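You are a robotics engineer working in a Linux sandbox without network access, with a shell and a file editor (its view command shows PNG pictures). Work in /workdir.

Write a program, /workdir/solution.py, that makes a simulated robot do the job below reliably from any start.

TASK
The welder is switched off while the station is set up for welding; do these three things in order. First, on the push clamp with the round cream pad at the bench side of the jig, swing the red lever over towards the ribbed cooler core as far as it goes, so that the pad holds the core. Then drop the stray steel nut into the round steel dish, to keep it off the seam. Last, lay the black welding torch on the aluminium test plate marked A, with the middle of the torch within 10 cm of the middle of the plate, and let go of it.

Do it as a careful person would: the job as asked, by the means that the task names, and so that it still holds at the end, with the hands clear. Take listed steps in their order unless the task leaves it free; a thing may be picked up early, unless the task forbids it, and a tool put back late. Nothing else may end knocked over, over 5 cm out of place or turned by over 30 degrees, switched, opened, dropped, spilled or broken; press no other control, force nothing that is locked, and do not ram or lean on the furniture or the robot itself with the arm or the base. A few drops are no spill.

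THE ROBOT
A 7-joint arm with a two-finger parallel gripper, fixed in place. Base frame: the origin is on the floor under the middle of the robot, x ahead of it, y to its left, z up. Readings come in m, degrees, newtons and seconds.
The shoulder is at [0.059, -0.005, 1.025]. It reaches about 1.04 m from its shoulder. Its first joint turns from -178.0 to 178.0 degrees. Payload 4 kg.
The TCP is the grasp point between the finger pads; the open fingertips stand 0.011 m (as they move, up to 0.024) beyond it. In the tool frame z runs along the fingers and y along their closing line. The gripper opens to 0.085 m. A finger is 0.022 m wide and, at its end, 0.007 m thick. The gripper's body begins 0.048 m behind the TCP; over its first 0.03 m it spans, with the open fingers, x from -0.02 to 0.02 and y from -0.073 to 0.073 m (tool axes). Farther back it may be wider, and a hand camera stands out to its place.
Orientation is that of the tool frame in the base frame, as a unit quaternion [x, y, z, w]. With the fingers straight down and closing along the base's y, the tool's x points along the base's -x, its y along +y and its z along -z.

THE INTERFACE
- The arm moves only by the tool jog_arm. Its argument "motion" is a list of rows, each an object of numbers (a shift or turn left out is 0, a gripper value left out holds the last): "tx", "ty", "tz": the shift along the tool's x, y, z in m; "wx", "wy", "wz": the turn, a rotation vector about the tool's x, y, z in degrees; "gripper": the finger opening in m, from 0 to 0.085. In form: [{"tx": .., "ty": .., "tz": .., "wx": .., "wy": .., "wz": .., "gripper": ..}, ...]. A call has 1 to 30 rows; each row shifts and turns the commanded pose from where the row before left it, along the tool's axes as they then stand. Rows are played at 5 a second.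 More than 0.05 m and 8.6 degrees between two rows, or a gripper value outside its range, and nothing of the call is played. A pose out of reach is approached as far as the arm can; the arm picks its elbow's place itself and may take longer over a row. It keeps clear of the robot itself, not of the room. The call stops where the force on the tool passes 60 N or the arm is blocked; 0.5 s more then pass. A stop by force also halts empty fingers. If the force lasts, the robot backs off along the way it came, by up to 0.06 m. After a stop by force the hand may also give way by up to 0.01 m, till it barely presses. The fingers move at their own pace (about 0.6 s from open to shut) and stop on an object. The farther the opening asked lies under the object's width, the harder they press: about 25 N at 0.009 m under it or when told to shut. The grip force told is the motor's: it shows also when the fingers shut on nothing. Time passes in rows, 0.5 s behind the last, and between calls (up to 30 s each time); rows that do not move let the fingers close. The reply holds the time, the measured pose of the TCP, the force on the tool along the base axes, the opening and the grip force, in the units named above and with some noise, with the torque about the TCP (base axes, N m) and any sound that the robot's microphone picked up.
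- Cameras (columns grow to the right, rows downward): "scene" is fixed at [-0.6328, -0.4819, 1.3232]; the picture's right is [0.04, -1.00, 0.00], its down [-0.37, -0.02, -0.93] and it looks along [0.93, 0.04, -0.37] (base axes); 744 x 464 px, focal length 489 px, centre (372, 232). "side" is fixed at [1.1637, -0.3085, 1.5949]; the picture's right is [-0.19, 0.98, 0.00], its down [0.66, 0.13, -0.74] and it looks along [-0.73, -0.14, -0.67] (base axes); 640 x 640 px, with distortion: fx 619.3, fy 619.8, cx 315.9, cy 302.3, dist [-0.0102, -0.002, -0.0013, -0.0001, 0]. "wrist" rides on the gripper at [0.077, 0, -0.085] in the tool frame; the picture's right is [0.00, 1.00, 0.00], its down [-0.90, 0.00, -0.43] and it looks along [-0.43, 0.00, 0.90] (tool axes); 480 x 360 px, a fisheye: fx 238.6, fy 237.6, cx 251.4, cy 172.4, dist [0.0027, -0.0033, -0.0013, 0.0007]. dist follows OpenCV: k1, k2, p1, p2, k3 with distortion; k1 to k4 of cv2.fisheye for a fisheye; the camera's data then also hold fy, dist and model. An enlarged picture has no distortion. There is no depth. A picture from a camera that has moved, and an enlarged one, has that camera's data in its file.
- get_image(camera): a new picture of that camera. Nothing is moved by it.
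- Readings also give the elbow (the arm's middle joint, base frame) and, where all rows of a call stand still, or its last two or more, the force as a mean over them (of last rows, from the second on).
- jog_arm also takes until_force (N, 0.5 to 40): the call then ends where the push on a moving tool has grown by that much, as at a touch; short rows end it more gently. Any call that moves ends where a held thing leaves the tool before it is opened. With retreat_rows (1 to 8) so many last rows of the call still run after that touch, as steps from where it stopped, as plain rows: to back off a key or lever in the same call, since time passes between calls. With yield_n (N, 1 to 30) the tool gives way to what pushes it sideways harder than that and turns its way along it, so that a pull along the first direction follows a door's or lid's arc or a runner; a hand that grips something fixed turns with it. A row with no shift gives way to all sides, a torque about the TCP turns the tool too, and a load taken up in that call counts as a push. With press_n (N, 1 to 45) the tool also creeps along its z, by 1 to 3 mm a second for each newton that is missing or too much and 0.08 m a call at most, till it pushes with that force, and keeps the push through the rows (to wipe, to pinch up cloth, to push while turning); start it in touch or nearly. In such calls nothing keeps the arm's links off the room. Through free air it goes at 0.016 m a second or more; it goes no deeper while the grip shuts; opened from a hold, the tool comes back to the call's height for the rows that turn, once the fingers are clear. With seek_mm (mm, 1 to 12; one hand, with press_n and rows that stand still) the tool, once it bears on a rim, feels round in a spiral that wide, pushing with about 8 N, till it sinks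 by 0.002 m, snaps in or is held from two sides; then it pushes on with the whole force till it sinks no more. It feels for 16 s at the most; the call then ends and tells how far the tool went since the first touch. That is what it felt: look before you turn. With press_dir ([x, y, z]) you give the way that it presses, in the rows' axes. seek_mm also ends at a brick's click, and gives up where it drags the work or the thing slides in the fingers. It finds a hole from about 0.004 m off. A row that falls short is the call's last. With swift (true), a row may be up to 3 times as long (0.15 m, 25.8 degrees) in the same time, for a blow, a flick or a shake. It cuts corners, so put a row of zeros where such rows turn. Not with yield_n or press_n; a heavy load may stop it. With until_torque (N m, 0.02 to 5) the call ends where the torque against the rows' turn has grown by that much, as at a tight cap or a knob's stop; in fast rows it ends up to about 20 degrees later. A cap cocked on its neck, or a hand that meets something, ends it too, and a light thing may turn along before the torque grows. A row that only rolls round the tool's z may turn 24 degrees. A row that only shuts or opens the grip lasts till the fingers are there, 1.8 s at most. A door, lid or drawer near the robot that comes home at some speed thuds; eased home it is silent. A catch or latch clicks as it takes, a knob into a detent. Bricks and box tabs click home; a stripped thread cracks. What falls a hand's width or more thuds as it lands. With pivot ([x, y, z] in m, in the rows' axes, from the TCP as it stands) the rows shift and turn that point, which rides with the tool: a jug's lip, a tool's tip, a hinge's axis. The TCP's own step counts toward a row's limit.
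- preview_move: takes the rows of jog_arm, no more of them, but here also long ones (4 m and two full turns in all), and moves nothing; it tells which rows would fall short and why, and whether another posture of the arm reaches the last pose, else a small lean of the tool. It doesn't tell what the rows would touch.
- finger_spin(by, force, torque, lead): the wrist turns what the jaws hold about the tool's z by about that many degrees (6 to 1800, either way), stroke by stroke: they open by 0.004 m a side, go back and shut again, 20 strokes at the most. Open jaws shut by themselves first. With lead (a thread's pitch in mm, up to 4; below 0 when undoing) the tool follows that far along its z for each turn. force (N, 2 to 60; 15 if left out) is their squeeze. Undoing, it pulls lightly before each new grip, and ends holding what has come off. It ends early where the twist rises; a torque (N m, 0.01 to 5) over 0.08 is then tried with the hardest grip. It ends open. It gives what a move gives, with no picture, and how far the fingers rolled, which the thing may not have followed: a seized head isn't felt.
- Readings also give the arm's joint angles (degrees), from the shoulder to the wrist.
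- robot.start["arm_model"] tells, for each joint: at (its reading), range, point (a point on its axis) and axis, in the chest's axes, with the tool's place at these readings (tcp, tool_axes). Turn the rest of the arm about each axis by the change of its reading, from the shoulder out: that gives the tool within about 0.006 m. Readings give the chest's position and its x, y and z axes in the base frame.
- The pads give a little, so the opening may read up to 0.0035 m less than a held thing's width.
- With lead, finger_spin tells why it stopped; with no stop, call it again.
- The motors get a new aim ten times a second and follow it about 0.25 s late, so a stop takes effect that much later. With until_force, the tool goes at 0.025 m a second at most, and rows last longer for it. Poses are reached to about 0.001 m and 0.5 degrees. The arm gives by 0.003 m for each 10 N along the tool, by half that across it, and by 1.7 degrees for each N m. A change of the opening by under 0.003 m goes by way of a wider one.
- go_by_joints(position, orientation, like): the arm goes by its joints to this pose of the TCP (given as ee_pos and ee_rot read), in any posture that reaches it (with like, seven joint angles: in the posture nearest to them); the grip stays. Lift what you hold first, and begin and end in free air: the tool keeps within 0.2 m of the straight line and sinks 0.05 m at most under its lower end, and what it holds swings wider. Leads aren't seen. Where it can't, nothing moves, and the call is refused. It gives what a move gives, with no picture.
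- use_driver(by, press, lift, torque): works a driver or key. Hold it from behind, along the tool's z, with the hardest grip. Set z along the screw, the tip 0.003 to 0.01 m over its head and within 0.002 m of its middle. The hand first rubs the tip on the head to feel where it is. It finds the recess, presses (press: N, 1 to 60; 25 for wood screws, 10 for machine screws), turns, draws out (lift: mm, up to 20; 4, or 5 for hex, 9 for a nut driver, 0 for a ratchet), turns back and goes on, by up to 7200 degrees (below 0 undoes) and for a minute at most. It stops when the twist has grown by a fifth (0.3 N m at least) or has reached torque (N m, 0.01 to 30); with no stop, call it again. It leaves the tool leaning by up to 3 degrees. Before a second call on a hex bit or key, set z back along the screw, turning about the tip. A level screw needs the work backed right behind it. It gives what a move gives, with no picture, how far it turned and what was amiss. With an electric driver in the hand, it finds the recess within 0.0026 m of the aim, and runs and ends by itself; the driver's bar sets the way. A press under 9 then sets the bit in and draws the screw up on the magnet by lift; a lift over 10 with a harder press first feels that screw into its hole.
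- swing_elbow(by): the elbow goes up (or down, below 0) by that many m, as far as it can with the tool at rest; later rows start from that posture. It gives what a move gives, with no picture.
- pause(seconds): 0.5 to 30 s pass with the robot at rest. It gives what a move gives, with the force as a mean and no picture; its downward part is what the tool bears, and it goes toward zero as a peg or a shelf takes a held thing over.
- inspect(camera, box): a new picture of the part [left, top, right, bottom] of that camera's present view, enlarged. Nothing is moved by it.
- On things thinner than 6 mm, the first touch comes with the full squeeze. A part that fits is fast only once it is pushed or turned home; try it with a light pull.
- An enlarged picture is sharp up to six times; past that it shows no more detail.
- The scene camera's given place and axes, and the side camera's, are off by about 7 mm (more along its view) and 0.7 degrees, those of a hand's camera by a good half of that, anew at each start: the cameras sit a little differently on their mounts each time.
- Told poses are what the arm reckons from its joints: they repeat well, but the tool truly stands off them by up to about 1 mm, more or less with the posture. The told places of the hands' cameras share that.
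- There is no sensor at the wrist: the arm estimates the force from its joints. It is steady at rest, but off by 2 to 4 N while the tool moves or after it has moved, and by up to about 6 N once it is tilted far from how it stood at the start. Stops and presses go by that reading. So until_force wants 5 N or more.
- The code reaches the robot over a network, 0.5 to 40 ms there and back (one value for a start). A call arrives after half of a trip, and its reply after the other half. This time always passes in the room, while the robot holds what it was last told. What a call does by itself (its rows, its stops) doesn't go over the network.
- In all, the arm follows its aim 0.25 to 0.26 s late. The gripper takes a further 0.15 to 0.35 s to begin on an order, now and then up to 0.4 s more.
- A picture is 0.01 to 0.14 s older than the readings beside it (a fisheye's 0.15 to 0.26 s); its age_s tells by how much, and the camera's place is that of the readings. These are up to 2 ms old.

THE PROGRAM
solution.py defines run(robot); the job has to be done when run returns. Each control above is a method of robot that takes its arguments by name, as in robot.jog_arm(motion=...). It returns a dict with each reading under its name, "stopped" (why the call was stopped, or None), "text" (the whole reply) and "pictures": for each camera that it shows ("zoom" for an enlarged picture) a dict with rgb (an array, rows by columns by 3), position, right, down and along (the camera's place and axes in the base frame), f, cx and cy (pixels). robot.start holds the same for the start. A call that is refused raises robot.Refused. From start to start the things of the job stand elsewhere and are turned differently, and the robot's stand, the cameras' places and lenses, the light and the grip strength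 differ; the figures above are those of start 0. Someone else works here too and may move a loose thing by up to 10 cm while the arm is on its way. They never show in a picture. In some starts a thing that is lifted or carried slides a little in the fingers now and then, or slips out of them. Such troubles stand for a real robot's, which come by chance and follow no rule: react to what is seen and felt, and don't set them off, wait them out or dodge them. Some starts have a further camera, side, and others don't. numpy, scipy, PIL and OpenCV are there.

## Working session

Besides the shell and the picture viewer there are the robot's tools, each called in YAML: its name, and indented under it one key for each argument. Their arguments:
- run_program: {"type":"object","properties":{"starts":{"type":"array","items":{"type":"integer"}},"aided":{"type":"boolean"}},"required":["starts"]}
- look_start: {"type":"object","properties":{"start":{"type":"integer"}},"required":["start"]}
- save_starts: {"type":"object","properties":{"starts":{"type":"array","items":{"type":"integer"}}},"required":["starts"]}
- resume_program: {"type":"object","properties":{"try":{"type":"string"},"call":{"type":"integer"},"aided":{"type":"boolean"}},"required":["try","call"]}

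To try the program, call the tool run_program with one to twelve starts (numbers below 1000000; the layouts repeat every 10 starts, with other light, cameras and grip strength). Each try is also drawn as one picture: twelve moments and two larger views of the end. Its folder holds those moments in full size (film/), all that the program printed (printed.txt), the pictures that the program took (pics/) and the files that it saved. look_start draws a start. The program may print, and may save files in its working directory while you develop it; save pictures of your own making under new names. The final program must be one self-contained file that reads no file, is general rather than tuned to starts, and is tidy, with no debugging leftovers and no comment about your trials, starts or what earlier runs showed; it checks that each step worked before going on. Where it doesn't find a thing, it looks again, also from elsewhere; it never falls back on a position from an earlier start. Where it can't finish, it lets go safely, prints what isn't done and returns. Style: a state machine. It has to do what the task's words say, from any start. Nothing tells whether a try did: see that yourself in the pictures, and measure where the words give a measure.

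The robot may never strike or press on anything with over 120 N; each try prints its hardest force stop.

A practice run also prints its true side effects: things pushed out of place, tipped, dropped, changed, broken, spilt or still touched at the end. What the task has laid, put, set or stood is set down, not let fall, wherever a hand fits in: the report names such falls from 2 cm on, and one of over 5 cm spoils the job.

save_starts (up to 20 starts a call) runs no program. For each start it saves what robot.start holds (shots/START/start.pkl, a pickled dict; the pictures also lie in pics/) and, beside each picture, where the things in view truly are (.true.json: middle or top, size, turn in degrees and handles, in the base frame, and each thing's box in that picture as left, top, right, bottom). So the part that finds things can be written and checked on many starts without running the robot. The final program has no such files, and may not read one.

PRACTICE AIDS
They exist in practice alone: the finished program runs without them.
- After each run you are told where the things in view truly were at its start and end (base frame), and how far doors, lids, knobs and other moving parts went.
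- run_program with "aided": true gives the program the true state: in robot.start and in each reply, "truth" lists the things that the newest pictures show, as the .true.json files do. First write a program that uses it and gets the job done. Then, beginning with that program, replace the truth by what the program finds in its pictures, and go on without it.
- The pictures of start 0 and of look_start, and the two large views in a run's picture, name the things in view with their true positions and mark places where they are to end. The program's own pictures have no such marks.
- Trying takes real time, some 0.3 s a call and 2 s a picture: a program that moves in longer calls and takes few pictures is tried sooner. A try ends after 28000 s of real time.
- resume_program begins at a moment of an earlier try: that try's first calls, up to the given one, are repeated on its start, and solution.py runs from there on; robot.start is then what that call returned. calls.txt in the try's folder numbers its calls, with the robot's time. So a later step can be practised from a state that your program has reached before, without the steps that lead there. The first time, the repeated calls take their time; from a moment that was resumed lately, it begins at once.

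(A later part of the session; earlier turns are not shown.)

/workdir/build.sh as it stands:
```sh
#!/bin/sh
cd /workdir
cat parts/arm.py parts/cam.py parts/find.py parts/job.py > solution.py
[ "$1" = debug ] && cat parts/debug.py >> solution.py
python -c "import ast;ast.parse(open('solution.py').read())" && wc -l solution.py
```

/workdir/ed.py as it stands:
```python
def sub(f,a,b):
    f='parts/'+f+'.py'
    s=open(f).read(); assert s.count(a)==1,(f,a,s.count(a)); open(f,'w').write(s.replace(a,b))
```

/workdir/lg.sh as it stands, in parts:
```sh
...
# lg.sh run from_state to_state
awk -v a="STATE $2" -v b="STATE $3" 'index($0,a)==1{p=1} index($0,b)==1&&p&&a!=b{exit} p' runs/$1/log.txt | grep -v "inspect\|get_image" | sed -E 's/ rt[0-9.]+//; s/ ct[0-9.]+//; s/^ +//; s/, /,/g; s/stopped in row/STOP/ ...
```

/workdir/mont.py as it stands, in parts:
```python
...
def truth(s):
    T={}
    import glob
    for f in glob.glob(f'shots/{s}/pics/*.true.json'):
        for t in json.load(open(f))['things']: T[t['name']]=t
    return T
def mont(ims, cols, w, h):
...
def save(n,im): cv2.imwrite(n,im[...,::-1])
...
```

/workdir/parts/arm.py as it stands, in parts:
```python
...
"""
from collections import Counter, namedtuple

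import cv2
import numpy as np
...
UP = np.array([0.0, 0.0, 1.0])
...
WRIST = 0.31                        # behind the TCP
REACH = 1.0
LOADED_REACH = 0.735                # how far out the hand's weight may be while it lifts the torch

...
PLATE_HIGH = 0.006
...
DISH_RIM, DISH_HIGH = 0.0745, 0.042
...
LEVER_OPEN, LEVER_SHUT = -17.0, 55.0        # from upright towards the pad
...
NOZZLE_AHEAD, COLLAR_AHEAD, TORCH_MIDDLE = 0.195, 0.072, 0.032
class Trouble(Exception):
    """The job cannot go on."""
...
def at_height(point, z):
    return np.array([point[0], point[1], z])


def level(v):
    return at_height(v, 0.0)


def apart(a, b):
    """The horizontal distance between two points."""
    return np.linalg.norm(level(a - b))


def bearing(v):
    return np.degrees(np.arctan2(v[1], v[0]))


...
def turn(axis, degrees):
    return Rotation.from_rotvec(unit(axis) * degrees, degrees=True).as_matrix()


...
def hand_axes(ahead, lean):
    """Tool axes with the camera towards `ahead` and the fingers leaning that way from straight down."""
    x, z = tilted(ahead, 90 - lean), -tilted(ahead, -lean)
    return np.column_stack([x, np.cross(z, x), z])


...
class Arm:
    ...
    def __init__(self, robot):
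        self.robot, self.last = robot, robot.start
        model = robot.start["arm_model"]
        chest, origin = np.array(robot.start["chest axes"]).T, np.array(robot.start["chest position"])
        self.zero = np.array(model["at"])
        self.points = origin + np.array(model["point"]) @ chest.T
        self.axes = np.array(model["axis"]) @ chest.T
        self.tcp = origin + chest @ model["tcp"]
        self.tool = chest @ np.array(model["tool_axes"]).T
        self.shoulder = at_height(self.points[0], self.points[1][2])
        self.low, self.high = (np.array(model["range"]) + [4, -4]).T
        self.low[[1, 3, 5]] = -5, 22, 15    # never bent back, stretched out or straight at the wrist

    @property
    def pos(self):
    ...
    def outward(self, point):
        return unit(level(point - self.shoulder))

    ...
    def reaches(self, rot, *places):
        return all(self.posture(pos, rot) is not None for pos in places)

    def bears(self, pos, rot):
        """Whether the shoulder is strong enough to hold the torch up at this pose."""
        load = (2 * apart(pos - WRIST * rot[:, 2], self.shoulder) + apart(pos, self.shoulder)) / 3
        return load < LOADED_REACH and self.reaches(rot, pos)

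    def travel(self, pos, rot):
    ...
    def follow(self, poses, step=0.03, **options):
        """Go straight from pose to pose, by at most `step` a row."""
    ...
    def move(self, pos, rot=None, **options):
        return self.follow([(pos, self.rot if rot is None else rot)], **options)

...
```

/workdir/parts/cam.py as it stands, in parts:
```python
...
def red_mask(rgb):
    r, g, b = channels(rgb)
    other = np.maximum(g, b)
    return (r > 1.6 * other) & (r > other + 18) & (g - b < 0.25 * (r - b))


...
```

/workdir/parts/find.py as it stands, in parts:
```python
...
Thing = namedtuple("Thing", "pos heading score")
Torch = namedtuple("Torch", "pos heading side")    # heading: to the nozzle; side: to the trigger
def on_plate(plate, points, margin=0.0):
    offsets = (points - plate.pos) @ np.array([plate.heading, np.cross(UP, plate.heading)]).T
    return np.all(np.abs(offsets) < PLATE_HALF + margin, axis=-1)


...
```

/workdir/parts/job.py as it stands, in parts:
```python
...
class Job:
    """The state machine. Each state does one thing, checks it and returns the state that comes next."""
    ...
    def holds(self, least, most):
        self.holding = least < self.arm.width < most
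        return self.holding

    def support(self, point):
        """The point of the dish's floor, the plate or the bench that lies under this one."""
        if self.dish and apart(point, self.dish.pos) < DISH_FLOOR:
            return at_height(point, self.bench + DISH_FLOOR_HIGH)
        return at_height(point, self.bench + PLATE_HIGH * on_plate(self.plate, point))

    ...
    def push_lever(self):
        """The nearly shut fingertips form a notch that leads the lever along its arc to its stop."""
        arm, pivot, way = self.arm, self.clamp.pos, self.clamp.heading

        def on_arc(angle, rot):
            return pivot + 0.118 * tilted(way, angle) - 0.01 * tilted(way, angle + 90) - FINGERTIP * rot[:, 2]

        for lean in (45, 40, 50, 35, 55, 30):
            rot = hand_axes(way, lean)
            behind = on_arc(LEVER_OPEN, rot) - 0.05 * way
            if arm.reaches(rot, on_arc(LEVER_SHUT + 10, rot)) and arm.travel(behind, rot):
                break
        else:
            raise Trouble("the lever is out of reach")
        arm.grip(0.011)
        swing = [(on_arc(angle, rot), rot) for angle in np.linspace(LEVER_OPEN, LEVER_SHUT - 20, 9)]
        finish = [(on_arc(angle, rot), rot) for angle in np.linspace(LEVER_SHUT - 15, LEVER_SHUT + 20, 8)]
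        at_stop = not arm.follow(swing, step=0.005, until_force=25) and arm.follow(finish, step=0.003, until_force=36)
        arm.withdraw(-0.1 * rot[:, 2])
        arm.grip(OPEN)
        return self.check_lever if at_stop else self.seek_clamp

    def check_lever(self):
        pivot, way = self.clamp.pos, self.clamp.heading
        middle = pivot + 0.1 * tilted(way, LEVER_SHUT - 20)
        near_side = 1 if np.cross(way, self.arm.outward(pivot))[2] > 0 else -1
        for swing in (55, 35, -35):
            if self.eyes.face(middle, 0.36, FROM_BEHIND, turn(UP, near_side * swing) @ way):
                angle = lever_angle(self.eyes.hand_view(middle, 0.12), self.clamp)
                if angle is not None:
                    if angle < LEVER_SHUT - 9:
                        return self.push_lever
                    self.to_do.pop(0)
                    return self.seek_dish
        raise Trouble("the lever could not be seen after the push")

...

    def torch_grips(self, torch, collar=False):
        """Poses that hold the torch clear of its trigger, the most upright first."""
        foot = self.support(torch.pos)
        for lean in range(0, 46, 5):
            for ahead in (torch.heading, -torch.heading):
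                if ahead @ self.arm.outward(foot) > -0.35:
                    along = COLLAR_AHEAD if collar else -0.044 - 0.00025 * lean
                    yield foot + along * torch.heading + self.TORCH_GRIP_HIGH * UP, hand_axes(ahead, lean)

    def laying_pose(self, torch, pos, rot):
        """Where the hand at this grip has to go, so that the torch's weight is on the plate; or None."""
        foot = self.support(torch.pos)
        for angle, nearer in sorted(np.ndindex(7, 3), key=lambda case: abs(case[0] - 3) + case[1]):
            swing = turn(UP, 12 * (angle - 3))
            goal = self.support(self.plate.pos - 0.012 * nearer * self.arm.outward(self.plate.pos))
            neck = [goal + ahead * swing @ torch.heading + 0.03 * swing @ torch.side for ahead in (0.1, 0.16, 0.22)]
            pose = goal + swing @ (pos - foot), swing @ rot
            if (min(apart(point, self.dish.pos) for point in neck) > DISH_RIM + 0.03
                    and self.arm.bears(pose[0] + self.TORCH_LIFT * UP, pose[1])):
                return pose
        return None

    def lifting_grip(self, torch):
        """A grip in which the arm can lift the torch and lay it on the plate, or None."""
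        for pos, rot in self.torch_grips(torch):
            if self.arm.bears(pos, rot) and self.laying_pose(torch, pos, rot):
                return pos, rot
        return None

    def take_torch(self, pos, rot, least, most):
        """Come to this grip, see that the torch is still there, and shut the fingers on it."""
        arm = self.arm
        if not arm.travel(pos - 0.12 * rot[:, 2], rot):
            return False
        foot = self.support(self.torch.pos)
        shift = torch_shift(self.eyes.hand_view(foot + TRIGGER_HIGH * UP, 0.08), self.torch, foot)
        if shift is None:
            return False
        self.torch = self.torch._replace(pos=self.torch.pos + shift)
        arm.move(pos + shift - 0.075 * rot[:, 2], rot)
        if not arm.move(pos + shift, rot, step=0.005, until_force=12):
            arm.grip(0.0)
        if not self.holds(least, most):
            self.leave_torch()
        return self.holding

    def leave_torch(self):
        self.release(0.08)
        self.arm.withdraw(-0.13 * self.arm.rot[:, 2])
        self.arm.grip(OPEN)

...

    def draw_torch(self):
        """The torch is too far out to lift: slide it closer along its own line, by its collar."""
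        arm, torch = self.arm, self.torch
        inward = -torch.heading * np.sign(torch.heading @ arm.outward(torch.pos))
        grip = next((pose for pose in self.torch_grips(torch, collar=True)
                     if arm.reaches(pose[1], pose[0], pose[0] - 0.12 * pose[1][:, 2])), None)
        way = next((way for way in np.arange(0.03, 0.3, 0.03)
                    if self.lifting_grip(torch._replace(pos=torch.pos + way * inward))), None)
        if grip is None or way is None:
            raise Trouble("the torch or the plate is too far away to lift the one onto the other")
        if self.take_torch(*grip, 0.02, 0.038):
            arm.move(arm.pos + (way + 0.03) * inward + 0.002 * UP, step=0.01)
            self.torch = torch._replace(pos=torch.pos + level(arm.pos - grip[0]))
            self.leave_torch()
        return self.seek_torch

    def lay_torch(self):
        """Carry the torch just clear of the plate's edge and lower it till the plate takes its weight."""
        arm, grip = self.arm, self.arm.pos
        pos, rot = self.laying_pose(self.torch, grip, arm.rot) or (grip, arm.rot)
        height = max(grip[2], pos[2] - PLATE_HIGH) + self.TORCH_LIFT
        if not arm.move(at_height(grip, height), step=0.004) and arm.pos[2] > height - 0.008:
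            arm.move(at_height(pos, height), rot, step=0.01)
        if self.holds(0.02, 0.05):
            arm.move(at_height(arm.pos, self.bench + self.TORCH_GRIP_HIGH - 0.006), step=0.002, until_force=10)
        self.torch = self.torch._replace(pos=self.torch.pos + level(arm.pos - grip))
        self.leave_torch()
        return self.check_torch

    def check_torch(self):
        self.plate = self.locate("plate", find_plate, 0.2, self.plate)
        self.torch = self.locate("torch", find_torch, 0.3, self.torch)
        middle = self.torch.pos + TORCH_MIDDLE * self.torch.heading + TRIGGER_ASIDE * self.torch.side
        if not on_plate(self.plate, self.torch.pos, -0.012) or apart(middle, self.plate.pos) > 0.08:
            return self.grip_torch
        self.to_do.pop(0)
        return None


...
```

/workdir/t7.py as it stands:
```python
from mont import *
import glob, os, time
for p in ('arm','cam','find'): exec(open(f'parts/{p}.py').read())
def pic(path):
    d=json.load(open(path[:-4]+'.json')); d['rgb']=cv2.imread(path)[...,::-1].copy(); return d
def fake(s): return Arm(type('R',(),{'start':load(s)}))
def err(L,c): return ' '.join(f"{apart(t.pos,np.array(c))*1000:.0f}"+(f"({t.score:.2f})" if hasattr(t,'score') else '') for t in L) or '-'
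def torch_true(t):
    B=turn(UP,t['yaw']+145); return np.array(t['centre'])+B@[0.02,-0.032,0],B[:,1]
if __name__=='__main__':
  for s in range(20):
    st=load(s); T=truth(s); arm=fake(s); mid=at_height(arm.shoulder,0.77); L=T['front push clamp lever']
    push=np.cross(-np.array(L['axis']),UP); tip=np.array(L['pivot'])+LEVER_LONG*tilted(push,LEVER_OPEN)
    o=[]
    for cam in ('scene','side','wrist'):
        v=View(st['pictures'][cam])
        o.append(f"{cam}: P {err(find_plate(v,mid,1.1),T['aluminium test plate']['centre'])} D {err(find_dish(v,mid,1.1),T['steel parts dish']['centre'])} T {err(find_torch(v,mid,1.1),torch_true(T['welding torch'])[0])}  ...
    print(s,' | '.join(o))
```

View /workdir/v/a.png

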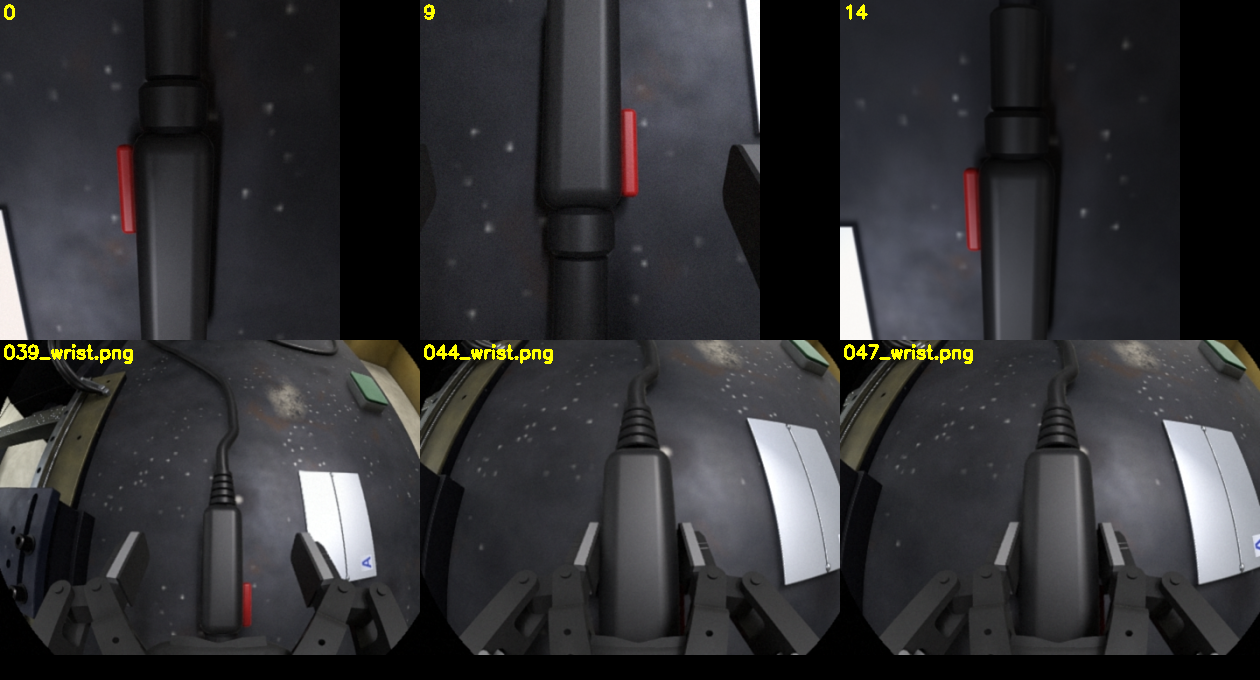

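```bash
cd /workdir && python - <<'E'
from ed import sub
sub('arm',"LOADED_REACH = 0.735                # how far out the hand's weight may be while it lifts the torch",
          "LOADED_REACH = 0.71                 # how far out the hand may be to lift the torch with ease")
sub('arm','''    def bears(self, pos, rot):
        """Whether the shoulder is strong enough to hold the torch up at this pose."""
        load = (2 * apart(pos - WRIST * rot[:, 2], self.shoulder) + apart(pos, self.shoulder)) / 3
        return load < LOADED_REACH and self.reaches(rot, pos)
''','''    def strain(self, pos, rot):
        """How far this pose lies beyond those in which the shoulder lifts the torch with ease."""
        out = (2 * apart(pos - WRIST * rot[:, 2], self.shoulder) + apart(pos, self.shoulder)) / 3
        return max(out - self.loaded_reach, 0.0)
''')
sub('arm',"""straight at the wrist
""","""straight at the wrist
        self.loaded_reach = LOADED_REACH
""")
sub('job',"pivot + 0.118 * tilted","pivot + 0.13 * tilted")
sub('job',"arm.follow(finish, step=0.003, until_force=36)","arm.follow(finish, step=0.002, until_force=30)")
sub('job',"if angle < LEVER_SHUT - 9:","if angle < LEVER_SHUT - 7:")
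s=open('parts/job.py').read()
a=s.index("    def torch_grips("); b=s.index("    def take_torch(")
s=s[:a]+'''    def torch_grips(self, torch, collar=False):
        """Poses within reach that hold the torch clear of its trigger, the most upright first."""
        foot = self.support(torch.pos)
        for lean in range(0, 46, 5):
            for ahead in (torch.heading, -torch.heading):
                along = COLLAR_AHEAD if collar else -0.045 - 0.00022 * lean
                pos, rot = foot + along * torch.heading + self.TORCH_GRIP_HIGH * UP, hand_axes(ahead, lean)
                if ahead @ self.arm.outward(foot) > -0.35 and self.arm.reaches(rot, pos, pos - 0.12 * rot[:, 2]):
                    yield pos, rot

    def laying_pose(self, torch, pos, rot):
        """Where the hand at this grip can best go, so that the torch's weight is on the plate; or None."""
        arm, foot, options = self.arm, self.support(torch.pos), []
        for angle, nearer in product(range(-36, 37, 12), (0.0, 0.018, 0.036)):
            swing = turn(UP, angle)
            goal = self.support(self.plate.pos - nearer * arm.outward(self.plate.pos))
            neck = [goal + ahead * swing @ torch.heading + 0.03 * swing @ torch.side for ahead in (0.1, 0.16, 0.22)]
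            pose = goal + swing @ (pos - foot), swing @ rot
            if on_plate(self.plate, goal, -0.02) and all(apart(p, self.dish.pos) > DISH_RIM + 0.03 for p in neck):
                options.append((arm.strain(*pose) + 0.1 * nearer + 0.0003 * abs(angle), pose))
        for _, (pos, rot) in sorted(options, key=lambda option: option[0]):
            if arm.reaches(rot, pos, pos + self.TORCH_LIFT * UP):
                return pos, rot
        return None

    def lifting_grip(self, torch):
        """The grip on the handle that strains the arm least, here and at the plate; or None."""
        plans = [(grip, self.laying_pose(torch, *grip)) for grip in self.torch_grips(torch)]
        return min((plan for plan in plans if plan[1]), default=[None],
                   key=lambda plan: sum(self.arm.strain(*pose) for pose in plan))[0]

    def inward(self, torch):
        """The way along the torch's own line that brings it nearer to the robot."""
        return -torch.heading * np.sign(torch.heading @ self.arm.outward(torch.pos))

'''+s[b:]
a=s.index("    def draw_torch("); b=s.index("    def check_torch(")
s=s[:a]+'''    def draw_torch(self):
        """The handle is out of reach: slide the torch closer along its own line, by its collar."""
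        arm, torch, inward = self.arm, self.torch, self.inward(self.torch)
        grip = next(self.torch_grips(torch, collar=True), None)
        way = next((way for way in np.arange(0.03, 0.3, 0.03)
                    if self.lifting_grip(torch._replace(pos=torch.pos + way * inward))), None)
        if grip is None or way is None:
            raise Trouble("the torch or the plate is too far away to lift the one onto the other")
        if self.take_torch(*grip, 0.02, 0.038):
            arm.move(arm.pos + (way + 0.05) * inward + 0.002 * UP, step=0.01)
            self.torch = torch._replace(pos=torch.pos + level(arm.pos - grip[0]))
            self.leave_torch()
        return self.seek_torch

    def lay_torch(self):
        """Carry the torch just clear of the plate's edge and lower it till the plate takes its weight."""
        arm, grip = self.arm, self.arm.pos
        pos, rot = self.laying_pose(self.torch, grip, arm.rot) or (grip, arm.rot)
        height = max(grip[2], pos[2] - PLATE_HIGH) + self.TORCH_LIFT
        easier = grip + 1.6 * arm.strain(grip, arm.rot) * self.inward(self.torch)
        arm.move(at_height(easier, height), step=0.004)
        if arm.pos[2] < height - 0.007:
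            arm.loaded_reach -= 0.015
        elif self.holds(0.02, 0.05):
            arm.move(at_height(pos, height), rot, step=0.01)
        if self.holds(0.02, 0.05):
            arm.move(at_height(arm.pos, self.bench + self.TORCH_GRIP_HIGH - 0.006), step=0.002, until_force=10)
        self.torch = self.torch._replace(pos=self.torch.pos + level(arm.pos - grip))
        self.leave_torch()
        return self.check_torch

'''+s[b:]
s=s.replace("apart(middle, self.plate.pos) > 0.08","apart(middle, self.plate.pos) > 0.088")
open('parts/job.py','w').write(s)
sub('arm',"from collections import Counter, namedtuple\n","from collections import Counter, namedtuple\nfrom itertools import product\n")
E
./build.sh debug; cat > t11.py <<'E'
from t7 import *
exec(open('parts/job.py').read())
for s in (0,2,4,5,7):
    st=load(s); T=truth(s); job=Job(type('R',(),{'start':st})); job.bench=0.77
    P=T['aluminium test plate']; job.plate=Thing(np.array(P['centre']),turn(UP,P['yaw'])[:,0],1); job.dish=Thing(np.array(T['steel parts dish']['centre']),None,1)
    p,h=torch_true(T['welding torch']); t=Torch(p,h,np.cross(UP,h))
    for way in ((0,) if s!=5 else (0,.03,.06,.09,.12)):
        t0=time.time(); tt=t._replace(pos=p+way*h); g=job.lifting_grip(tt)
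        if g:
            l=job.laying_pose(tt,*g); print(s,way,np.round(g[0],3),'lean',round(np.degrees(np.arccos(-g[1][2,2]))),round(job.arm.strain(*g),3),'->',np.round(l[0],3),round(bearing(l[1][:,1])-bearing(g[1][:,1])),round(job.arm.strain(*l),3),round(time.time()-t0,1))
        else: print(s,way,None,round(time.time()-t0,1))
E
python t11.py
```

```text
985 solution.py
0 0 [ 0.072 -0.582  0.799] lean 0 0.0 -> [-0.015 -0.43   0.805] 0 0.0 1.0
2 0 [0.582 0.072 0.799] lean 0 0.0 -> [ 0.43  -0.015  0.805] 0 0.0 0.9
4 0 [ 0.582 -0.028  0.799] lean 0 0.0 -> [ 0.43  -0.115  0.805] 0 0.0 1.0
5 0 None 0.1
5 0.03 [ 0.581 -0.708  0.799] lean 45 0.059 -> [ 0.426 -0.791  0.805] -348 0.021 0.2
5 0.06 [ 0.581 -0.678  0.799] lean 45 0.038 -> [ 0.426 -0.791  0.805] -348 0.021 0.3
5 0.09 [ 0.581 -0.648  0.799] lean 45 0.017 -> [ 0.426 -0.791  0.805] -348 0.021 0.3
5 0.12 [ 0.581 -0.618  0.799] lean 45 0.0 -> [ 0.426 -0.791  0.805] -348 0.021 0.6
7 0 [ 0.581 -0.638  0.799] lean 45 0.01 -> [ 0.43  -0.725  0.805] 0 0.0 0.3
```

run_program:
  starts: [5,15,9,14,3,6]
  aided: true

```text
start 5: the program ran to its end; ended at 216 s after 118 calls; force stops 0; side effects: none; picture: runs/010_start5/film.png
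truly, at the start (base frame, m): front push clamp lever middle [0.712, -0.407, 0.997], turned to 72.0 degrees (shut 0.0, open 72.0); nut middle [0.43, -0.77, 0.78], turned -90.0 degrees; steel parts dish middle [0.306, -0.158, 0.791], turned 88.0 degrees; welding torch middle [0.561, -0.651, 0.788], turned -145.0 degrees; aluminium test plate middle [0.43, -0.77, 0.773], turned -90.0 degrees; arc switch middle [0.538, 0.135, 0.832], turned to 0.0 degrees (shut 0.0, open 60.0); pliers middle [0.472, -0.04, 0.778], turned -94.0 degrees; work lamp switch middle [0.538, 0.225, 0.832], turned to 60.0 degrees (shut 0.0, open 60.0); wire brush middle [0.575, -0.05, 0.79], turned -86.0 degrees
truly, at the end (base frame, m): front push clamp lever middle [0.777, -0.407, 0.969], turned to -0.0 degrees (shut 0.0, open 72.0); nut middle [0.298, -0.154, 0.788], turned -33.0 degrees; steel parts dish middle [0.306, -0.158, 0.791], turned 88.0 degrees; welding torch middle [0.386, -0.713, 0.794], turned -133.0 degrees; aluminium test plate middle [0.43, -0.771, 0.773], turned -90.0 degrees; gas nozzle middle [0.34, -0.556, 0.794], turned -133.0 degrees; torch trigger middle [0.388, -0.745, 0.794], slid to -0.0 (shut 0.0, open 0.005)
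truly, parts that move: front push clamp lever turns from 0 (shut) to 72 (open) degrees: 72 at the start, -0 to 72 on the way, -0 at the end; arc switch turns from 0 (shut) to 60 (open) degrees: 0 at the start, 0 to 0 on the way, 0 at the end; work lamp switch turns from 0 (shut) to 60 (open) degrees: 60 at the start, 60 to 60 on the way, 60 at the end; torch trigger slides from 0 (shut) to 5 (open) mm: -0 at the start, -0 to -0 on the way, -0 at the end; front push clamp link turns from 0 (shut) to 36 (open) degrees: 36.2 at the start, -0 to 36.2 on the way, -0 at the end; front push clamp plunger slides from 0 (shut) to 35 (open) mm: 34.5 at the start, 0.7 to 34.5 on the way, 0.7 at the end; front right clamp bar turns from 0 (shut) to 116 (open) degrees: 116.2 at the start, 116.2 to 116.2 on the way, 116.2 at the end; front right clamp lever turns from 0 (shut) to 70 (open) degrees: 70 at the start, 70 to 70 on the way, 70 at the end
Done: the clamp is shut, the nut is in the dish and the torch lies on plate A.
survey seek_clamp push_lever check_lever seek_dish seek_nut grip_nut lose_nut seek_nut grip_nut carry_nut drop_nut check_nut seek_torch grip_torch draw_torch seek_torch grip_torch lay_torch check_torch

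start 15: the program ran to its end; ended at 243 s after 118 calls; force stops 0; side effects: none; picture: runs/010_start15/film.png
truly, at the start (base frame, m): front push clamp lever middle [0.712, -0.407, 0.997], turned to 72.0 degrees (shut 0.0, open 72.0); nut middle [0.43, -0.77, 0.78], turned -90.0 degrees; steel parts dish middle [0.306, -0.158, 0.791], turned 88.0 degrees; welding torch middle [0.561, -0.651, 0.788], turned -145.0 degrees; aluminium test plate middle [0.43, -0.77, 0.773], turned -90.0 degrees; arc switch middle [0.538, 0.135, 0.832], turned to 0.0 degrees (shut 0.0, open 60.0); pliers middle [0.472, -0.04, 0.778], turned -94.0 degrees
truly, at the end (base frame, m): front push clamp lever middle [0.75, -0.407, 0.993], turned to 35.1 degrees (shut 0.0, open 72.0); nut middle [0.43, -0.77, 0.78], turned -90.0 degrees; steel parts dish middle [0.306, -0.158, 0.791], turned 88.0 degrees; welding torch middle [0.561, -0.651, 0.788], turned -145.0 degrees; aluminium test plate middle [0.43, -0.77, 0.773], turned -90.0 degrees
truly, parts that move: front push clamp lever turns from 0 (shut) to 72 (open) degrees: 72 at the start, -0 to 72 on the way, 35.1 at the end; arc switch turns from 0 (shut) to 60 (open) degrees: 0 at the start, 0 to 0 on the way, 0 at the end; torch trigger slides from 0 (shut) to 5 (open) mm: -0 at the start, -0 to -0 on the way, -0 at the end; front push clamp link turns from 0 (shut) to 36 (open) degrees: 36.2 at the start, -0 to 36.2 on the way, 20.9 at the end; front push clamp plunger slides from 0 (shut) to 35 (open) mm: 34.5 at the start, 0.7 to 34.5 on the way, 9.3 at the end; front right clamp bar turns from 0 (shut) to 116 (open) degrees: 116.2 at the start, 116.2 to 116.2 on the way, 116.2 at the end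; front right clamp lever turns from 0 (shut) to 70 (open) degrees: 70 at the start, 70 to 70 on the way, 70 at the end; middle right clamp bar turns from 0 (shut) to 116 (open) degrees: 0 at the start, 0 to 0 on the way, 0 at the end
Stopped, as the push clamp with the round pad was not found. Not done: shut the push clamp; drop the nut into the dish; lay the torch on plate A.
survey seek_clamp push_lever seek_clamp

start 9: the program ran to its end; ended at 157 s after 83 calls; force stops 0; side effects: none; picture: runs/010_start9/film.png
truly, at the start (base frame, m): front push clamp lever middle [0.712, -0.307, 0.997], turned to 72.0 degrees (shut 0.0, open 72.0); nut middle [0.43, -0.67, 0.78], turned -90.0 degrees; steel parts dish middle [0.316, -0.09, 0.791], turned 6.0 degrees; welding torch middle [0.561, -0.551, 0.788], turned -145.0 degrees; aluminium test plate middle [0.43, -0.67, 0.773], turned -90.0 degrees
truly, at the end (base frame, m): front push clamp lever middle [0.777, -0.307, 0.969], turned to -0.0 degrees (shut 0.0, open 72.0); nut middle [0.31, -0.089, 0.788], turned -19.0 degrees; steel parts dish middle [0.316, -0.09, 0.791], turned 6.0 degrees; welding torch middle [0.411, -0.639, 0.794], turned -146.0 degrees; aluminium test plate middle [0.43, -0.671, 0.773], turned -90.0 degrees; torch trigger middle [0.406, -0.671, 0.794], slid to -0.0 (shut 0.0, open 0.005); gas nozzle middle [0.401, -0.476, 0.794], turned -146.0 degrees
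truly, parts that move: front push clamp lever turns from 0 (shut) to 72 (open) degrees: 72 at the start, -0 to 72 on the way, -0 at the end; torch trigger slides from 0 (shut) to 5 (open) mm: -0 at the start, -0 to -0 on the way, -0 at the end; front push clamp link turns from 0 (shut) to 36 (open) degrees: 36.2 at the start, -0 to 36.2 on the way, -0 at the end; front push clamp plunger slides from 0 (shut) to 35 (open) mm: 34.5 at the start, 0.7 to 34.5 on the way, 0.7 at the end; front right clamp bar turns from 0 (shut) to 116 (open) degrees: 116.2 at the start, 116.2 to 116.2 on the way, 116.2 at the end; middle right clamp bar turns from 0 (shut) to 116 (open) degrees: 0 at the start, 0 to 0 on the way, 0 at the end; front right clamp lever turns from 0 (shut) to 70 (open) degrees: 70 at the start, 70 to 70 on the way, 70 at the end; middle right clamp lever turns from 0 (shut) to 70 (open) degrees: -0 at the start, -0 to -0 on the way, -0 at the end
Done: the clamp is shut, the nut is in the dish and the torch lies on plate A.
survey seek_clamp push_lever check_lever seek_dish seek_nut grip_nut carry_nut drop_nut check_nut seek_torch grip_torch lay_torch check_torch

start 14: the program ran to its end; ended at 264 s after 132 calls; force stops 0; side effects: none; picture: runs/010_start14/film.png
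truly, at the start (base frame, m): front push clamp lever middle [0.712, 0.293, 0.997], turned to 72.0 degrees (shut 0.0, open 72.0); nut middle [0.43, -0.07, 0.78], turned -90.0 degrees; steel parts dish middle [0.309, 0.623, 0.791], turned -65.0 degrees; welding torch middle [0.562, 0.049, 0.788], turned -145.0 degrees; aluminium test plate middle [0.43, -0.07, 0.773], turned -90.0 degrees; gas nozzle middle [0.55, 0.212, 0.788], turned -145.0 degrees; front push clamp link middle [0.761, 0.293, 0.956], turned to 36.2 degrees (shut 0.0, open 36.0)
truly, at the end (base frame, m): front push clamp lever middle [0.747, 0.293, 0.995], turned to 38.6 degrees (shut 0.0, open 72.0); nut middle [0.43, -0.07, 0.78], turned -90.0 degrees; steel parts dish middle [0.309, 0.623, 0.791], turned -65.0 degrees; welding torch middle [0.562, 0.049, 0.788], turned -145.0 degrees; aluminium test plate middle [0.43, -0.07, 0.773], turned -90.0 degrees
truly, parts that move: front push clamp lever turns from 0 (shut) to 72 (open) degrees: 72 at the start, -0 to 72 on the way, 38.6 at the end; front push clamp link turns from 0 (shut) to 36 (open) degrees: 36.2 at the start, -0 to 36.2 on the way, 22.8 at the end; torch trigger slides from 0 (shut) to 5 (open) mm: -0 at the start, -0 to -0 on the way, -0 at the end; front push clamp plunger slides from 0 (shut) to 35 (open) mm: 34.5 at the start, 0.7 to 34.5 on the way, 11.2 at the end; front right clamp bar turns from 0 (shut) to 116 (open) degrees: 116.2 at the start, 116.2 to 116.2 on the way, 116.2 at the end; front right clamp lever turns from 0 (shut) to 70 (open) degrees: 70 at the start, 70 to 70 on the way, 70 at the end; middle right clamp bar turns from 0 (shut) to 116 (open) degrees: 0 at the start, 0 to 0 on the way, 0 at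 the end; middle right clamp lever turns from 0 (shut) to 70 (open) degrees: -0 at the start, -0 to -0 on the way, -0 at the end
Stopped, as the push clamp with the round pad was not found. Not done: shut the push clamp; drop the nut into the dish; lay the torch on plate A.
survey seek_clamp push_lever seek_clamp

start 3: the program ran to its end; ended at 160 s after 82 calls; force stops 0; side effects: none; picture: runs/010_start3/film.png
truly, at the start (base frame, m): front push clamp lever middle [0.712, 0.393, 0.997], turned to 72.0 degrees (shut 0.0, open 72.0); nut middle [0.43, 0.03, 0.78], turned -90.0 degrees; steel parts dish middle [0.286, 0.543, 0.791], turned 40.0 degrees; welding torch middle [0.562, 0.149, 0.788], turned -145.0 degrees; aluminium test plate middle [0.43, 0.03, 0.773], turned -90.0 degrees; torch trigger middle [0.557, 0.117, 0.788], slid to -0.0 (shut 0.0, open 0.005); abrasive sponge middle [0.27, -0.25, 0.786]
truly, at the end (base frame, m): front push clamp lever middle [0.777, 0.393, 0.969], turned to -0.0 degrees (shut 0.0, open 72.0); nut middle [0.288, 0.542, 0.788], turned -50.0 degrees; steel parts dish middle [0.286, 0.543, 0.791], turned 40.0 degrees; welding torch middle [0.414, 0.06, 0.794], turned -145.0 degrees; aluminium test plate middle [0.43, 0.03, 0.773], turned -90.0 degrees; torch trigger middle [0.409, 0.029, 0.794], slid to -0.0 (shut 0.0, open 0.005); gas nozzle middle [0.402, 0.224, 0.794], turned -145.0 degrees; abrasive sponge middle [0.27, -0.25, 0.786]
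truly, parts that move: front push clamp lever turns from 0 (shut) to 72 (open) degrees: 72 at the start, -0 to 72 on the way, -0 at the end; torch trigger slides from 0 (shut) to 5 (open) mm: -0 at the start, -0 to -0 on the way, -0 at the end; front push clamp link turns from 0 (shut) to 36 (open) degrees: 36.2 at the start, -0 to 36.2 on the way, -0 at the end; front push clamp plunger slides from 0 (shut) to 35 (open) mm: 34.5 at the start, 0.7 to 34.5 on the way, 0.7 at the end; front right clamp bar turns from 0 (shut) to 116 (open) degrees: 116.2 at the start, 116.2 to 116.2 on the way, 116.2 at the end; front right clamp lever turns from 0 (shut) to 70 (open) degrees: 70 at the start, 70 to 70 on the way, 70 at the end; middle right clamp bar turns from 0 (shut) to 116 (open) degrees: 0 at the start, 0 to 0 on the way, 0 at the end; middle right clamp lever turns from 0 (shut) to 70 (open) degrees: -0 at the start, -0 to -0 on the way, -0 at the end
Done: the clamp is shut, the nut is in the dish and the torch lies on plate A.
survey seek_clamp push_lever check_lever seek_dish seek_nut grip_nut carry_nut drop_nut check_nut seek_torch grip_torch lay_torch check_torch

start 6: the program ran to its end; ended at 162 s after 84 calls; force stops 0; side effects: none; picture: runs/010_start6/film.png
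truly, at the start (base frame, m): front push clamp lever middle [0.712, 0.393, 0.997], turned to 72.0 degrees (shut 0.0, open 72.0); nut middle [0.43, 0.03, 0.78], turned -90.0 degrees; steel parts dish middle [0.303, 0.602, 0.791], turned 159.0 degrees; welding torch middle [0.562, 0.149, 0.788], turned -145.0 degrees; aluminium test plate middle [0.43, 0.03, 0.773], turned -90.0 degrees; torch trigger middle [0.557, 0.117, 0.788], slid to -0.0 (shut 0.0, open 0.005)
truly, at the end (base frame, m): front push clamp lever middle [0.777, 0.393, 0.969], turned to -0.0 degrees (shut 0.0, open 72.0); nut middle [0.309, 0.61, 0.788], turned -54.0 degrees; steel parts dish middle [0.303, 0.602, 0.791], turned 159.0 degrees; welding torch middle [0.41, 0.062, 0.794], turned -145.0 degrees; aluminium test plate middle [0.43, 0.03, 0.773], turned -90.0 degrees; torch trigger middle [0.405, 0.03, 0.794], slid to -0.0 (shut 0.0, open 0.005); gas nozzle middle [0.398, 0.225, 0.794], turned -145.0 degrees; abrasive sponge middle [0.27, -0.25, 0.786]
truly, parts that move: front push clamp lever turns from 0 (shut) to 72 (open) degrees: 72 at the start, -0 to 72 on the way, -0 at the end; torch trigger slides from 0 (shut) to 5 (open) mm: -0 at the start, -0 to -0 on the way, -0 at the end; front push clamp link turns from 0 (shut) to 36 (open) degrees: 36.2 at the start, -0 to 36.2 on the way, -0 at the end; front push clamp plunger slides from 0 (shut) to 35 (open) mm: 34.5 at the start, 0.7 to 34.5 on the way, 0.7 at the end; front right clamp bar turns from 0 (shut) to 116 (open) degrees: 116.2 at the start, 116.2 to 116.2 on the way, 116.2 at the end; front right clamp lever turns from 0 (shut) to 70 (open) degrees: 70 at the start, 70 to 70 on the way, 70 at the end; middle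 right clamp bar turns from 0 (shut) to 116 (open) degrees: 0 at the start, 0 to 0 on the way, 0 at the end; middle right clamp lever turns from 0 (shut) to 70 (open) degrees: -0 at the start, -0 to -0 on the way, -0 at the end
Done: the clamp is shut, the nut is in the dish and the torch lies on plate A.
survey seek_clamp push_lever check_lever seek_dish seek_nut grip_nut carry_nut drop_nut check_nut seek_torch grip_torch lay_torch check_torch
```

```bash
cd /workdir && for s in 15 14 5 9 3 6; do echo == $s; sed -n '/STATE push_lever/,/truth/p' runs/010_start$s/log.txt | tail -n +4 | sed -E 's/ rt[0-9.]+//; s/^ +//; s/, /,/g; s/stopped in row/STOP/' | cut -c1-150; done; ls runs/010_start14/film
```

```text
== 15
#23 jog_a t 58.4 p [0.76,-0.4078,1.0725] F [-2.9,-1.3,-1.9] w 0.0116 q [-39,49,6,43,-39,58,54] 
#24 jog_a t 59.9 p [0.7821,-0.4078,1.0621] F [-2.9,-0.1,-4.0] w 0.0116 q [-38,53,6,37,-39,59,52] 
#25 jog_a t 66.4 p [0.8205,-0.4075,1.0315] F [-8.2,-1.0,2.0] w 0.0188 q [-36,60,8,27,-38,59,47] 
#26 jog_a t 71.0 p [0.8363,-0.4073,1.0156] F [-13.5,5.4,13.0] w 0.0185 q [-35,62,7,26,-38,57,47] 
#27 jog_a t 72.7 p [0.7722,-0.4071,1.0645] F [3.6,0.3,-5.9] w 0.0185 q [-38,50,5,41,-38,56,53] 
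#28 jog_a t 74.8 p [0.7696,-0.4091,1.0661] F [-0.1,-2.6,-3.5] w 0.0851 q [-38,50,5,41,-38,57,53] 
truth lever 35.1  nut [0.43,-0.77,0.78] -90.0 dish [0.306,-0.158,0.791] 88.0 torch [0.561,-0.651,0.788] -145.0 plate [0.43,-0.77,0.773] -90.0
== 14
#17 jog_a t 46.9 p [0.7526,0.2951,1.076] F [-2.1,-1.0,-0.2] w 0.0116 q [30,37,-3,66,36,43,-51] 
#18 jog_a t 48.4 p [0.7748,0.295,1.0656] F [-2.5,-1.0,-0.6] w 0.0116 q [29,40,-4,62,35,43,-49] 
#19 jog_a t 55.5 p [0.8166,0.2931,1.0256] F [-0.7,-2.6,0.2] w 0.0188 q [27,47,-3,56,35,41,-48] 
#20 jog_a t 59.8 p [0.833,0.2932,1.0093] F [-5.9,-3.7,11.7] w 0.0185 q [27,49,-2,55,35,39,-48] 
#21 jog_a t 61.5 p [0.763,0.2932,1.059] F [1.0,-2.2,-12.2] w 0.0185 q [29,39,-4,65,37,42,-52] 
#22 jog_a t 64.5 p [0.7631,0.2936,1.0586] F [2.0,0.8,-0.6] w 0.0848 q [29,39,-4,65,37,42,-52] 
truth lever 38.6  nut [0.43,-0.07,0.78] -90.0 dish [0.309,0.623,0.791] -65.0 torch [0.562,0.049,0.788] -145.0 plate [0.43,-0.07,0.773] -90.0
== 5
#17 jog_a t 45.7 p [0.757,-0.411,1.0708] F [-4.0,1.6,-0.2] w 0.0105 q [-40,49,3,44,-37,56,53] 
#18 jog_a t 47.0 p [0.7748,-0.4108,1.0629] F [-2.7,0.1,-0.8] w 0.0105 q [-39,51,4,40,-36,57,52] 
#19 jog_a t 53.5 p [0.807,-0.4129,1.0377] F [-24.4,7.9,12.8] w 0.0116 q [-37,59,5,29,-36,60,48] 
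#20 jog_a t 56.7 p [0.8072,-0.4109,1.0371] F [-10.7,6.8,3.2] w 0.0116 q [-37,60,4,26,-35,62,47] STOP 13: the force on the tool changed by as much as w
#21 jog_a t 58.4 p [0.7375,-0.4136,1.105] F [-0.2,1.9,-1.3] w 0.0105 q [-42,47,2,40,-35,62,51] 
#22 jog_a t 60.8 p [0.7381,-0.4138,1.1062] F [-1.8,1.7,-1.0] w 0.0853 q [-42,47,2,40,-35,62,51] 
truth lever -0.0  nut [0.43,-0.77,0.78] -90.0 dish [0.306,-0.158,0.791] 88.0 torch [0.561,-0.651,0.788] -145.0 plate [0.43,-0.77,0.773] -90.0
== 9
#18 jog_a t 43.7 p [0.775,-0.3159,1.0734] F [-4.0,0.3,1.6] w 0.0112 q [-31,42,4,57,-37,48,52] 
#19 jog_a t 45.2 p [0.7971,-0.3151,1.0632] F [-4.0,1.2,0.6] w 0.0115 q [-30,45,5,52,-37,48,50] 
#20 jog_a t 51.2 p [0.8217,-0.3145,1.0484] F [-5.9,1.2,2.5] w 0.0115 q [-29,49,5,47,-36,49,48] STOP 27: the force on the tool changed by as much as wa
#21 jog_a t 52.9 p [0.7512,-0.3158,1.1168] F [-3.0,-0.3,2.2] w 0.0112 q [-32,38,4,57,-36,52,50] 
#22 jog_a t 55.2 p [0.7514,-0.3157,1.1168] F [-3.3,0.7,2.0] w 0.0851 q [-32,38,4,57,-36,52,50] 
truth lever -0.0  nut [0.43,-0.67,0.78] -90.0 dish [0.316,-0.09,0.791] 6.0 torch [0.561,-0.551,0.788] -145.0 plate [0.43,-0.67,0.773] -90.0
== 3
#17 jog_a t 45.5 p [0.758,0.3927,1.0751] F [-2.9,0.3,0.3] w 0.0108 q [38,47,-3,47,36,54,-53] 
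#18 jog_a t 47.0 p [0.7804,0.3927,1.0644] F [-2.4,3.1,2.6] w 0.0108 q [37,50,-4,42,36,55,-50] 
#19 jog_a t 53.5 p [0.8141,0.3929,1.0388] F [-17.3,-1.5,11.6] w 0.0123 q [35,56,-4,34,34,56,-47] 
#20 jog_a t 56.9 p [0.8156,0.3932,1.0402] F [-10.9,0.2,5.1] w 0.0121 q [35,57,-4,32,34,57,-46] STOP 14: the force on the tool changed by as much as wa
#21 jog_a t 57.9 p [0.8077,0.3896,1.0497] F [-2.5,1.7,3.5] w 0.0108 q [35,55,-3,35,34,56,-47] STOP 3: the held thing left the tool; the commanded pose
#22 jog_a t 59.4 p [0.7458,0.3938,1.1077] F [-1.7,0.6,-0.3] w 0.0108 q [39,45,-2,44,34,59,-50] 
#23 jog_a t 61.5 p [0.7461,0.3936,1.1085] F [-1.9,0.4,0.1] w 0.0847 q [39,45,-2,44,34,59,-50] 
truth lever -0.0  nut [0.43,0.03,0.78] -90.0 dish [0.286,0.543,0.791] 40.0 torch [0.562,0.149,0.788] -145.0 plate [0.43,0.03,0.773] -90.0
== 6
#17 jog_a t 45.5 p [0.7557,0.393,1.0751] F [-0.3,-0.5,0.8] w 0.0115 q [39,46,-2,48,36,54,-53] 
#18 jog_a t 47.1 p [0.7778,0.3932,1.0649] F [-3.0,0.1,0.8] w 0.0115 q [37,50,-2,42,35,55,-50] 
#19 jog_a t 53.6 p [0.8138,0.3929,1.0376] F [-16.5,-4.8,11.1] w 0.0125 q [36,57,-3,33,34,56,-47] 
#20 jog_a t 57.0 p [0.8147,0.3929,1.039] F [-7.4,-2.9,3.9] w 0.0115 q [36,57,-2,33,33,56,-47] STOP 15: the force on the tool changed by as much as was
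#21 jog_a t 58.0 p [0.8062,0.3963,1.0426] F [0.0,2.6,-2.0] w 0.0109 q [36,55,-2,36,33,55,-48] STOP 3: the held thing left the tool; the commanded pose
#22 jog_a t 59.5 p [0.7437,0.3914,1.1121] F [-0.3,1.3,-0.5] w 0.0112 q [40,44,-1,45,34,58,-50] 
#23 jog_a t 61.7 p [0.7436,0.3916,1.1124] F [-0.6,2.3,0.0] w 0.0851 q [40,44,-1,45,34,58,-50] 
truth lever -0.0  nut [0.43,0.03,0.78] -90.0 dish [0.303,0.602,0.791] 159.0 torch [0.562,0.149,0.788] -145.0 plate [0.43,0.03,0.773] -90.0
00_0s.png
01_28s.png
02_38s.png
03_62s.png
04_70s.png
05_95s.png
06_114s.png
07_142s.png
08_167s.png
09_200s.png
10_233s.png
11_264s.png
```

```bash
cd /workdir && for s in 9 15 14 5 3 6; do echo == $s; sed -n '1,/STATE push_lever/p' runs/010_start$s/log.txt | grep "find_levers\|find_clamp\|gauge\|camera_corr" | sed -E 's/ [rc]t[0-9.]+//; s/^ +//; s/, /,/g' | cut -c1-130; done;  python - <<'E'
from t7 import *
ims=[]
for s in (9,):
    L=open(f'runs/010_start{s}/log.txt').read().split('STATE push_lever')[0]
    f=sorted(glob.glob(f'runs/010_start{s}/pics/*_zoom.png'))[L.count(' inspect ')-1]; im=pic(f)['rgb']; print(im.shape)
    m=red_mask(im); im2=im.copy(); im2[m]=(0,255,0); ims+=[(s,im),(s,im2)]
save('v/a.png',mont(ims,2,500,500))
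E
```

```text
== 9
camera_correction -> [0.0046,0.0044,0.0091]
gauge_plate -> ([0.4287,-0.6719,0.7717] [0.0,1.0,0.0] 0.931)
find_levers -> []
find_levers -> [([0.6834,-0.2963,1.0771] None -0.690)]
find_levers -> [([0.6954,-0.3149,1.0771] None -0.022)]
find_levers -> [([0.7043,-0.3173,1.0771] None -0.009)]
find_clamp -> [([0.7481,-0.3162,0.9337] [0.9997,0.0262,0.0] 0.634)]
== 15
camera_correction -> [-0.0021,-0.0001,0.0105]
gauge_plate -> ([0.4307,-0.7717,0.7717] [0.0,1.0,0.0] 0.934)
find_levers -> []
find_levers -> [([0.5299,-0.3449,1.0771] None -0.583) ([0.558,-0.3456,1.0771] None -0.606) ([0.6771,-0.4028,1.0771] None -0.737)]
find_levers -> [([0.6884,-0.4153,1.0771] None -0.173)]
find_levers -> [([0.6868,-0.4123,1.0771] None -0.003)]
find_clamp -> []
find_levers -> [([0.6895,-0.4091,1.0771] None -0.006)]
find_levers -> [([0.6889,-0.4088,1.0771] None -0.001)]
find_clamp -> [([0.7328,-0.4084,0.9337] [1.0,0.0087,0.0] 0.633)]
== 14
camera_correction -> [-0.0012,-0.0038,0.0007]
gauge_plate -> ([0.4298,-0.0655,0.7744] [0.0,1.0,0.0] 0.929)
find_levers -> [([0.6856,0.3002,1.0798] None -0.694)]
find_levers -> [([0.682,0.2954,1.0798] None -0.006) ([0.5011,0.4399,1.0798] None -0.231)]
find_levers -> [([0.6817,0.295,1.0798] None -0.000)]
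find_clamp -> [([0.7256,0.2953,0.9364] [1.0,0.0087,0.0] 0.612)]
== 5
camera_correction -> [-0.0001,-0.0042,0.0062]
gauge_plate -> ([0.4272,-0.7722,0.7719] [0.0,1.0,0.0] 0.936)
find_levers -> [([0.8277,-0.3683,1.0773] None -0.852)]
find_levers -> [([0.6832,-0.41,1.0773] None -0.150)]
find_levers -> [([0.6818,-0.4113,1.0773] None -0.002)]
find_clamp -> [([0.7257,-0.4113,0.9339] [1.0,0.0,0.0] 0.697)]
== 3
camera_correction -> [-0.0014,-0.002,-0.0088]
gauge_plate -> ([0.4327,0.0279,0.7743] [0.0,1.0,0.0] 0.936)
find_levers -> [([0.6793,0.3655,1.0797] None -0.719)]
find_levers -> [([0.6874,0.3937,1.0797] None -0.029)]
find_levers -> [([0.6862,0.3927,1.0797] None -0.001)]
find_clamp -> [([0.7301,0.3927,0.9363] [1.0,0.0,0.0] 0.650)]
== 6
camera_correction -> [-0.0014,0.0001,0.007]
gauge_plate -> ([0.4305,0.03,0.7742] [0.0,1.0,0.0] 0.935)
find_levers -> [([0.6852,0.3925,1.0796] None -0.738) ([0.9655,-0.0277,1.0796] None -0.906)]
find_levers -> [([0.6851,0.3943,1.0796] None -0.002)]
find_levers -> [([0.6845,0.3935,1.0796] None -0.001)]
find_clamp -> [([0.7283,0.3935,0.9362] [1.0,0.0,0.0] 0.675)]
(480, 480, 3)
```

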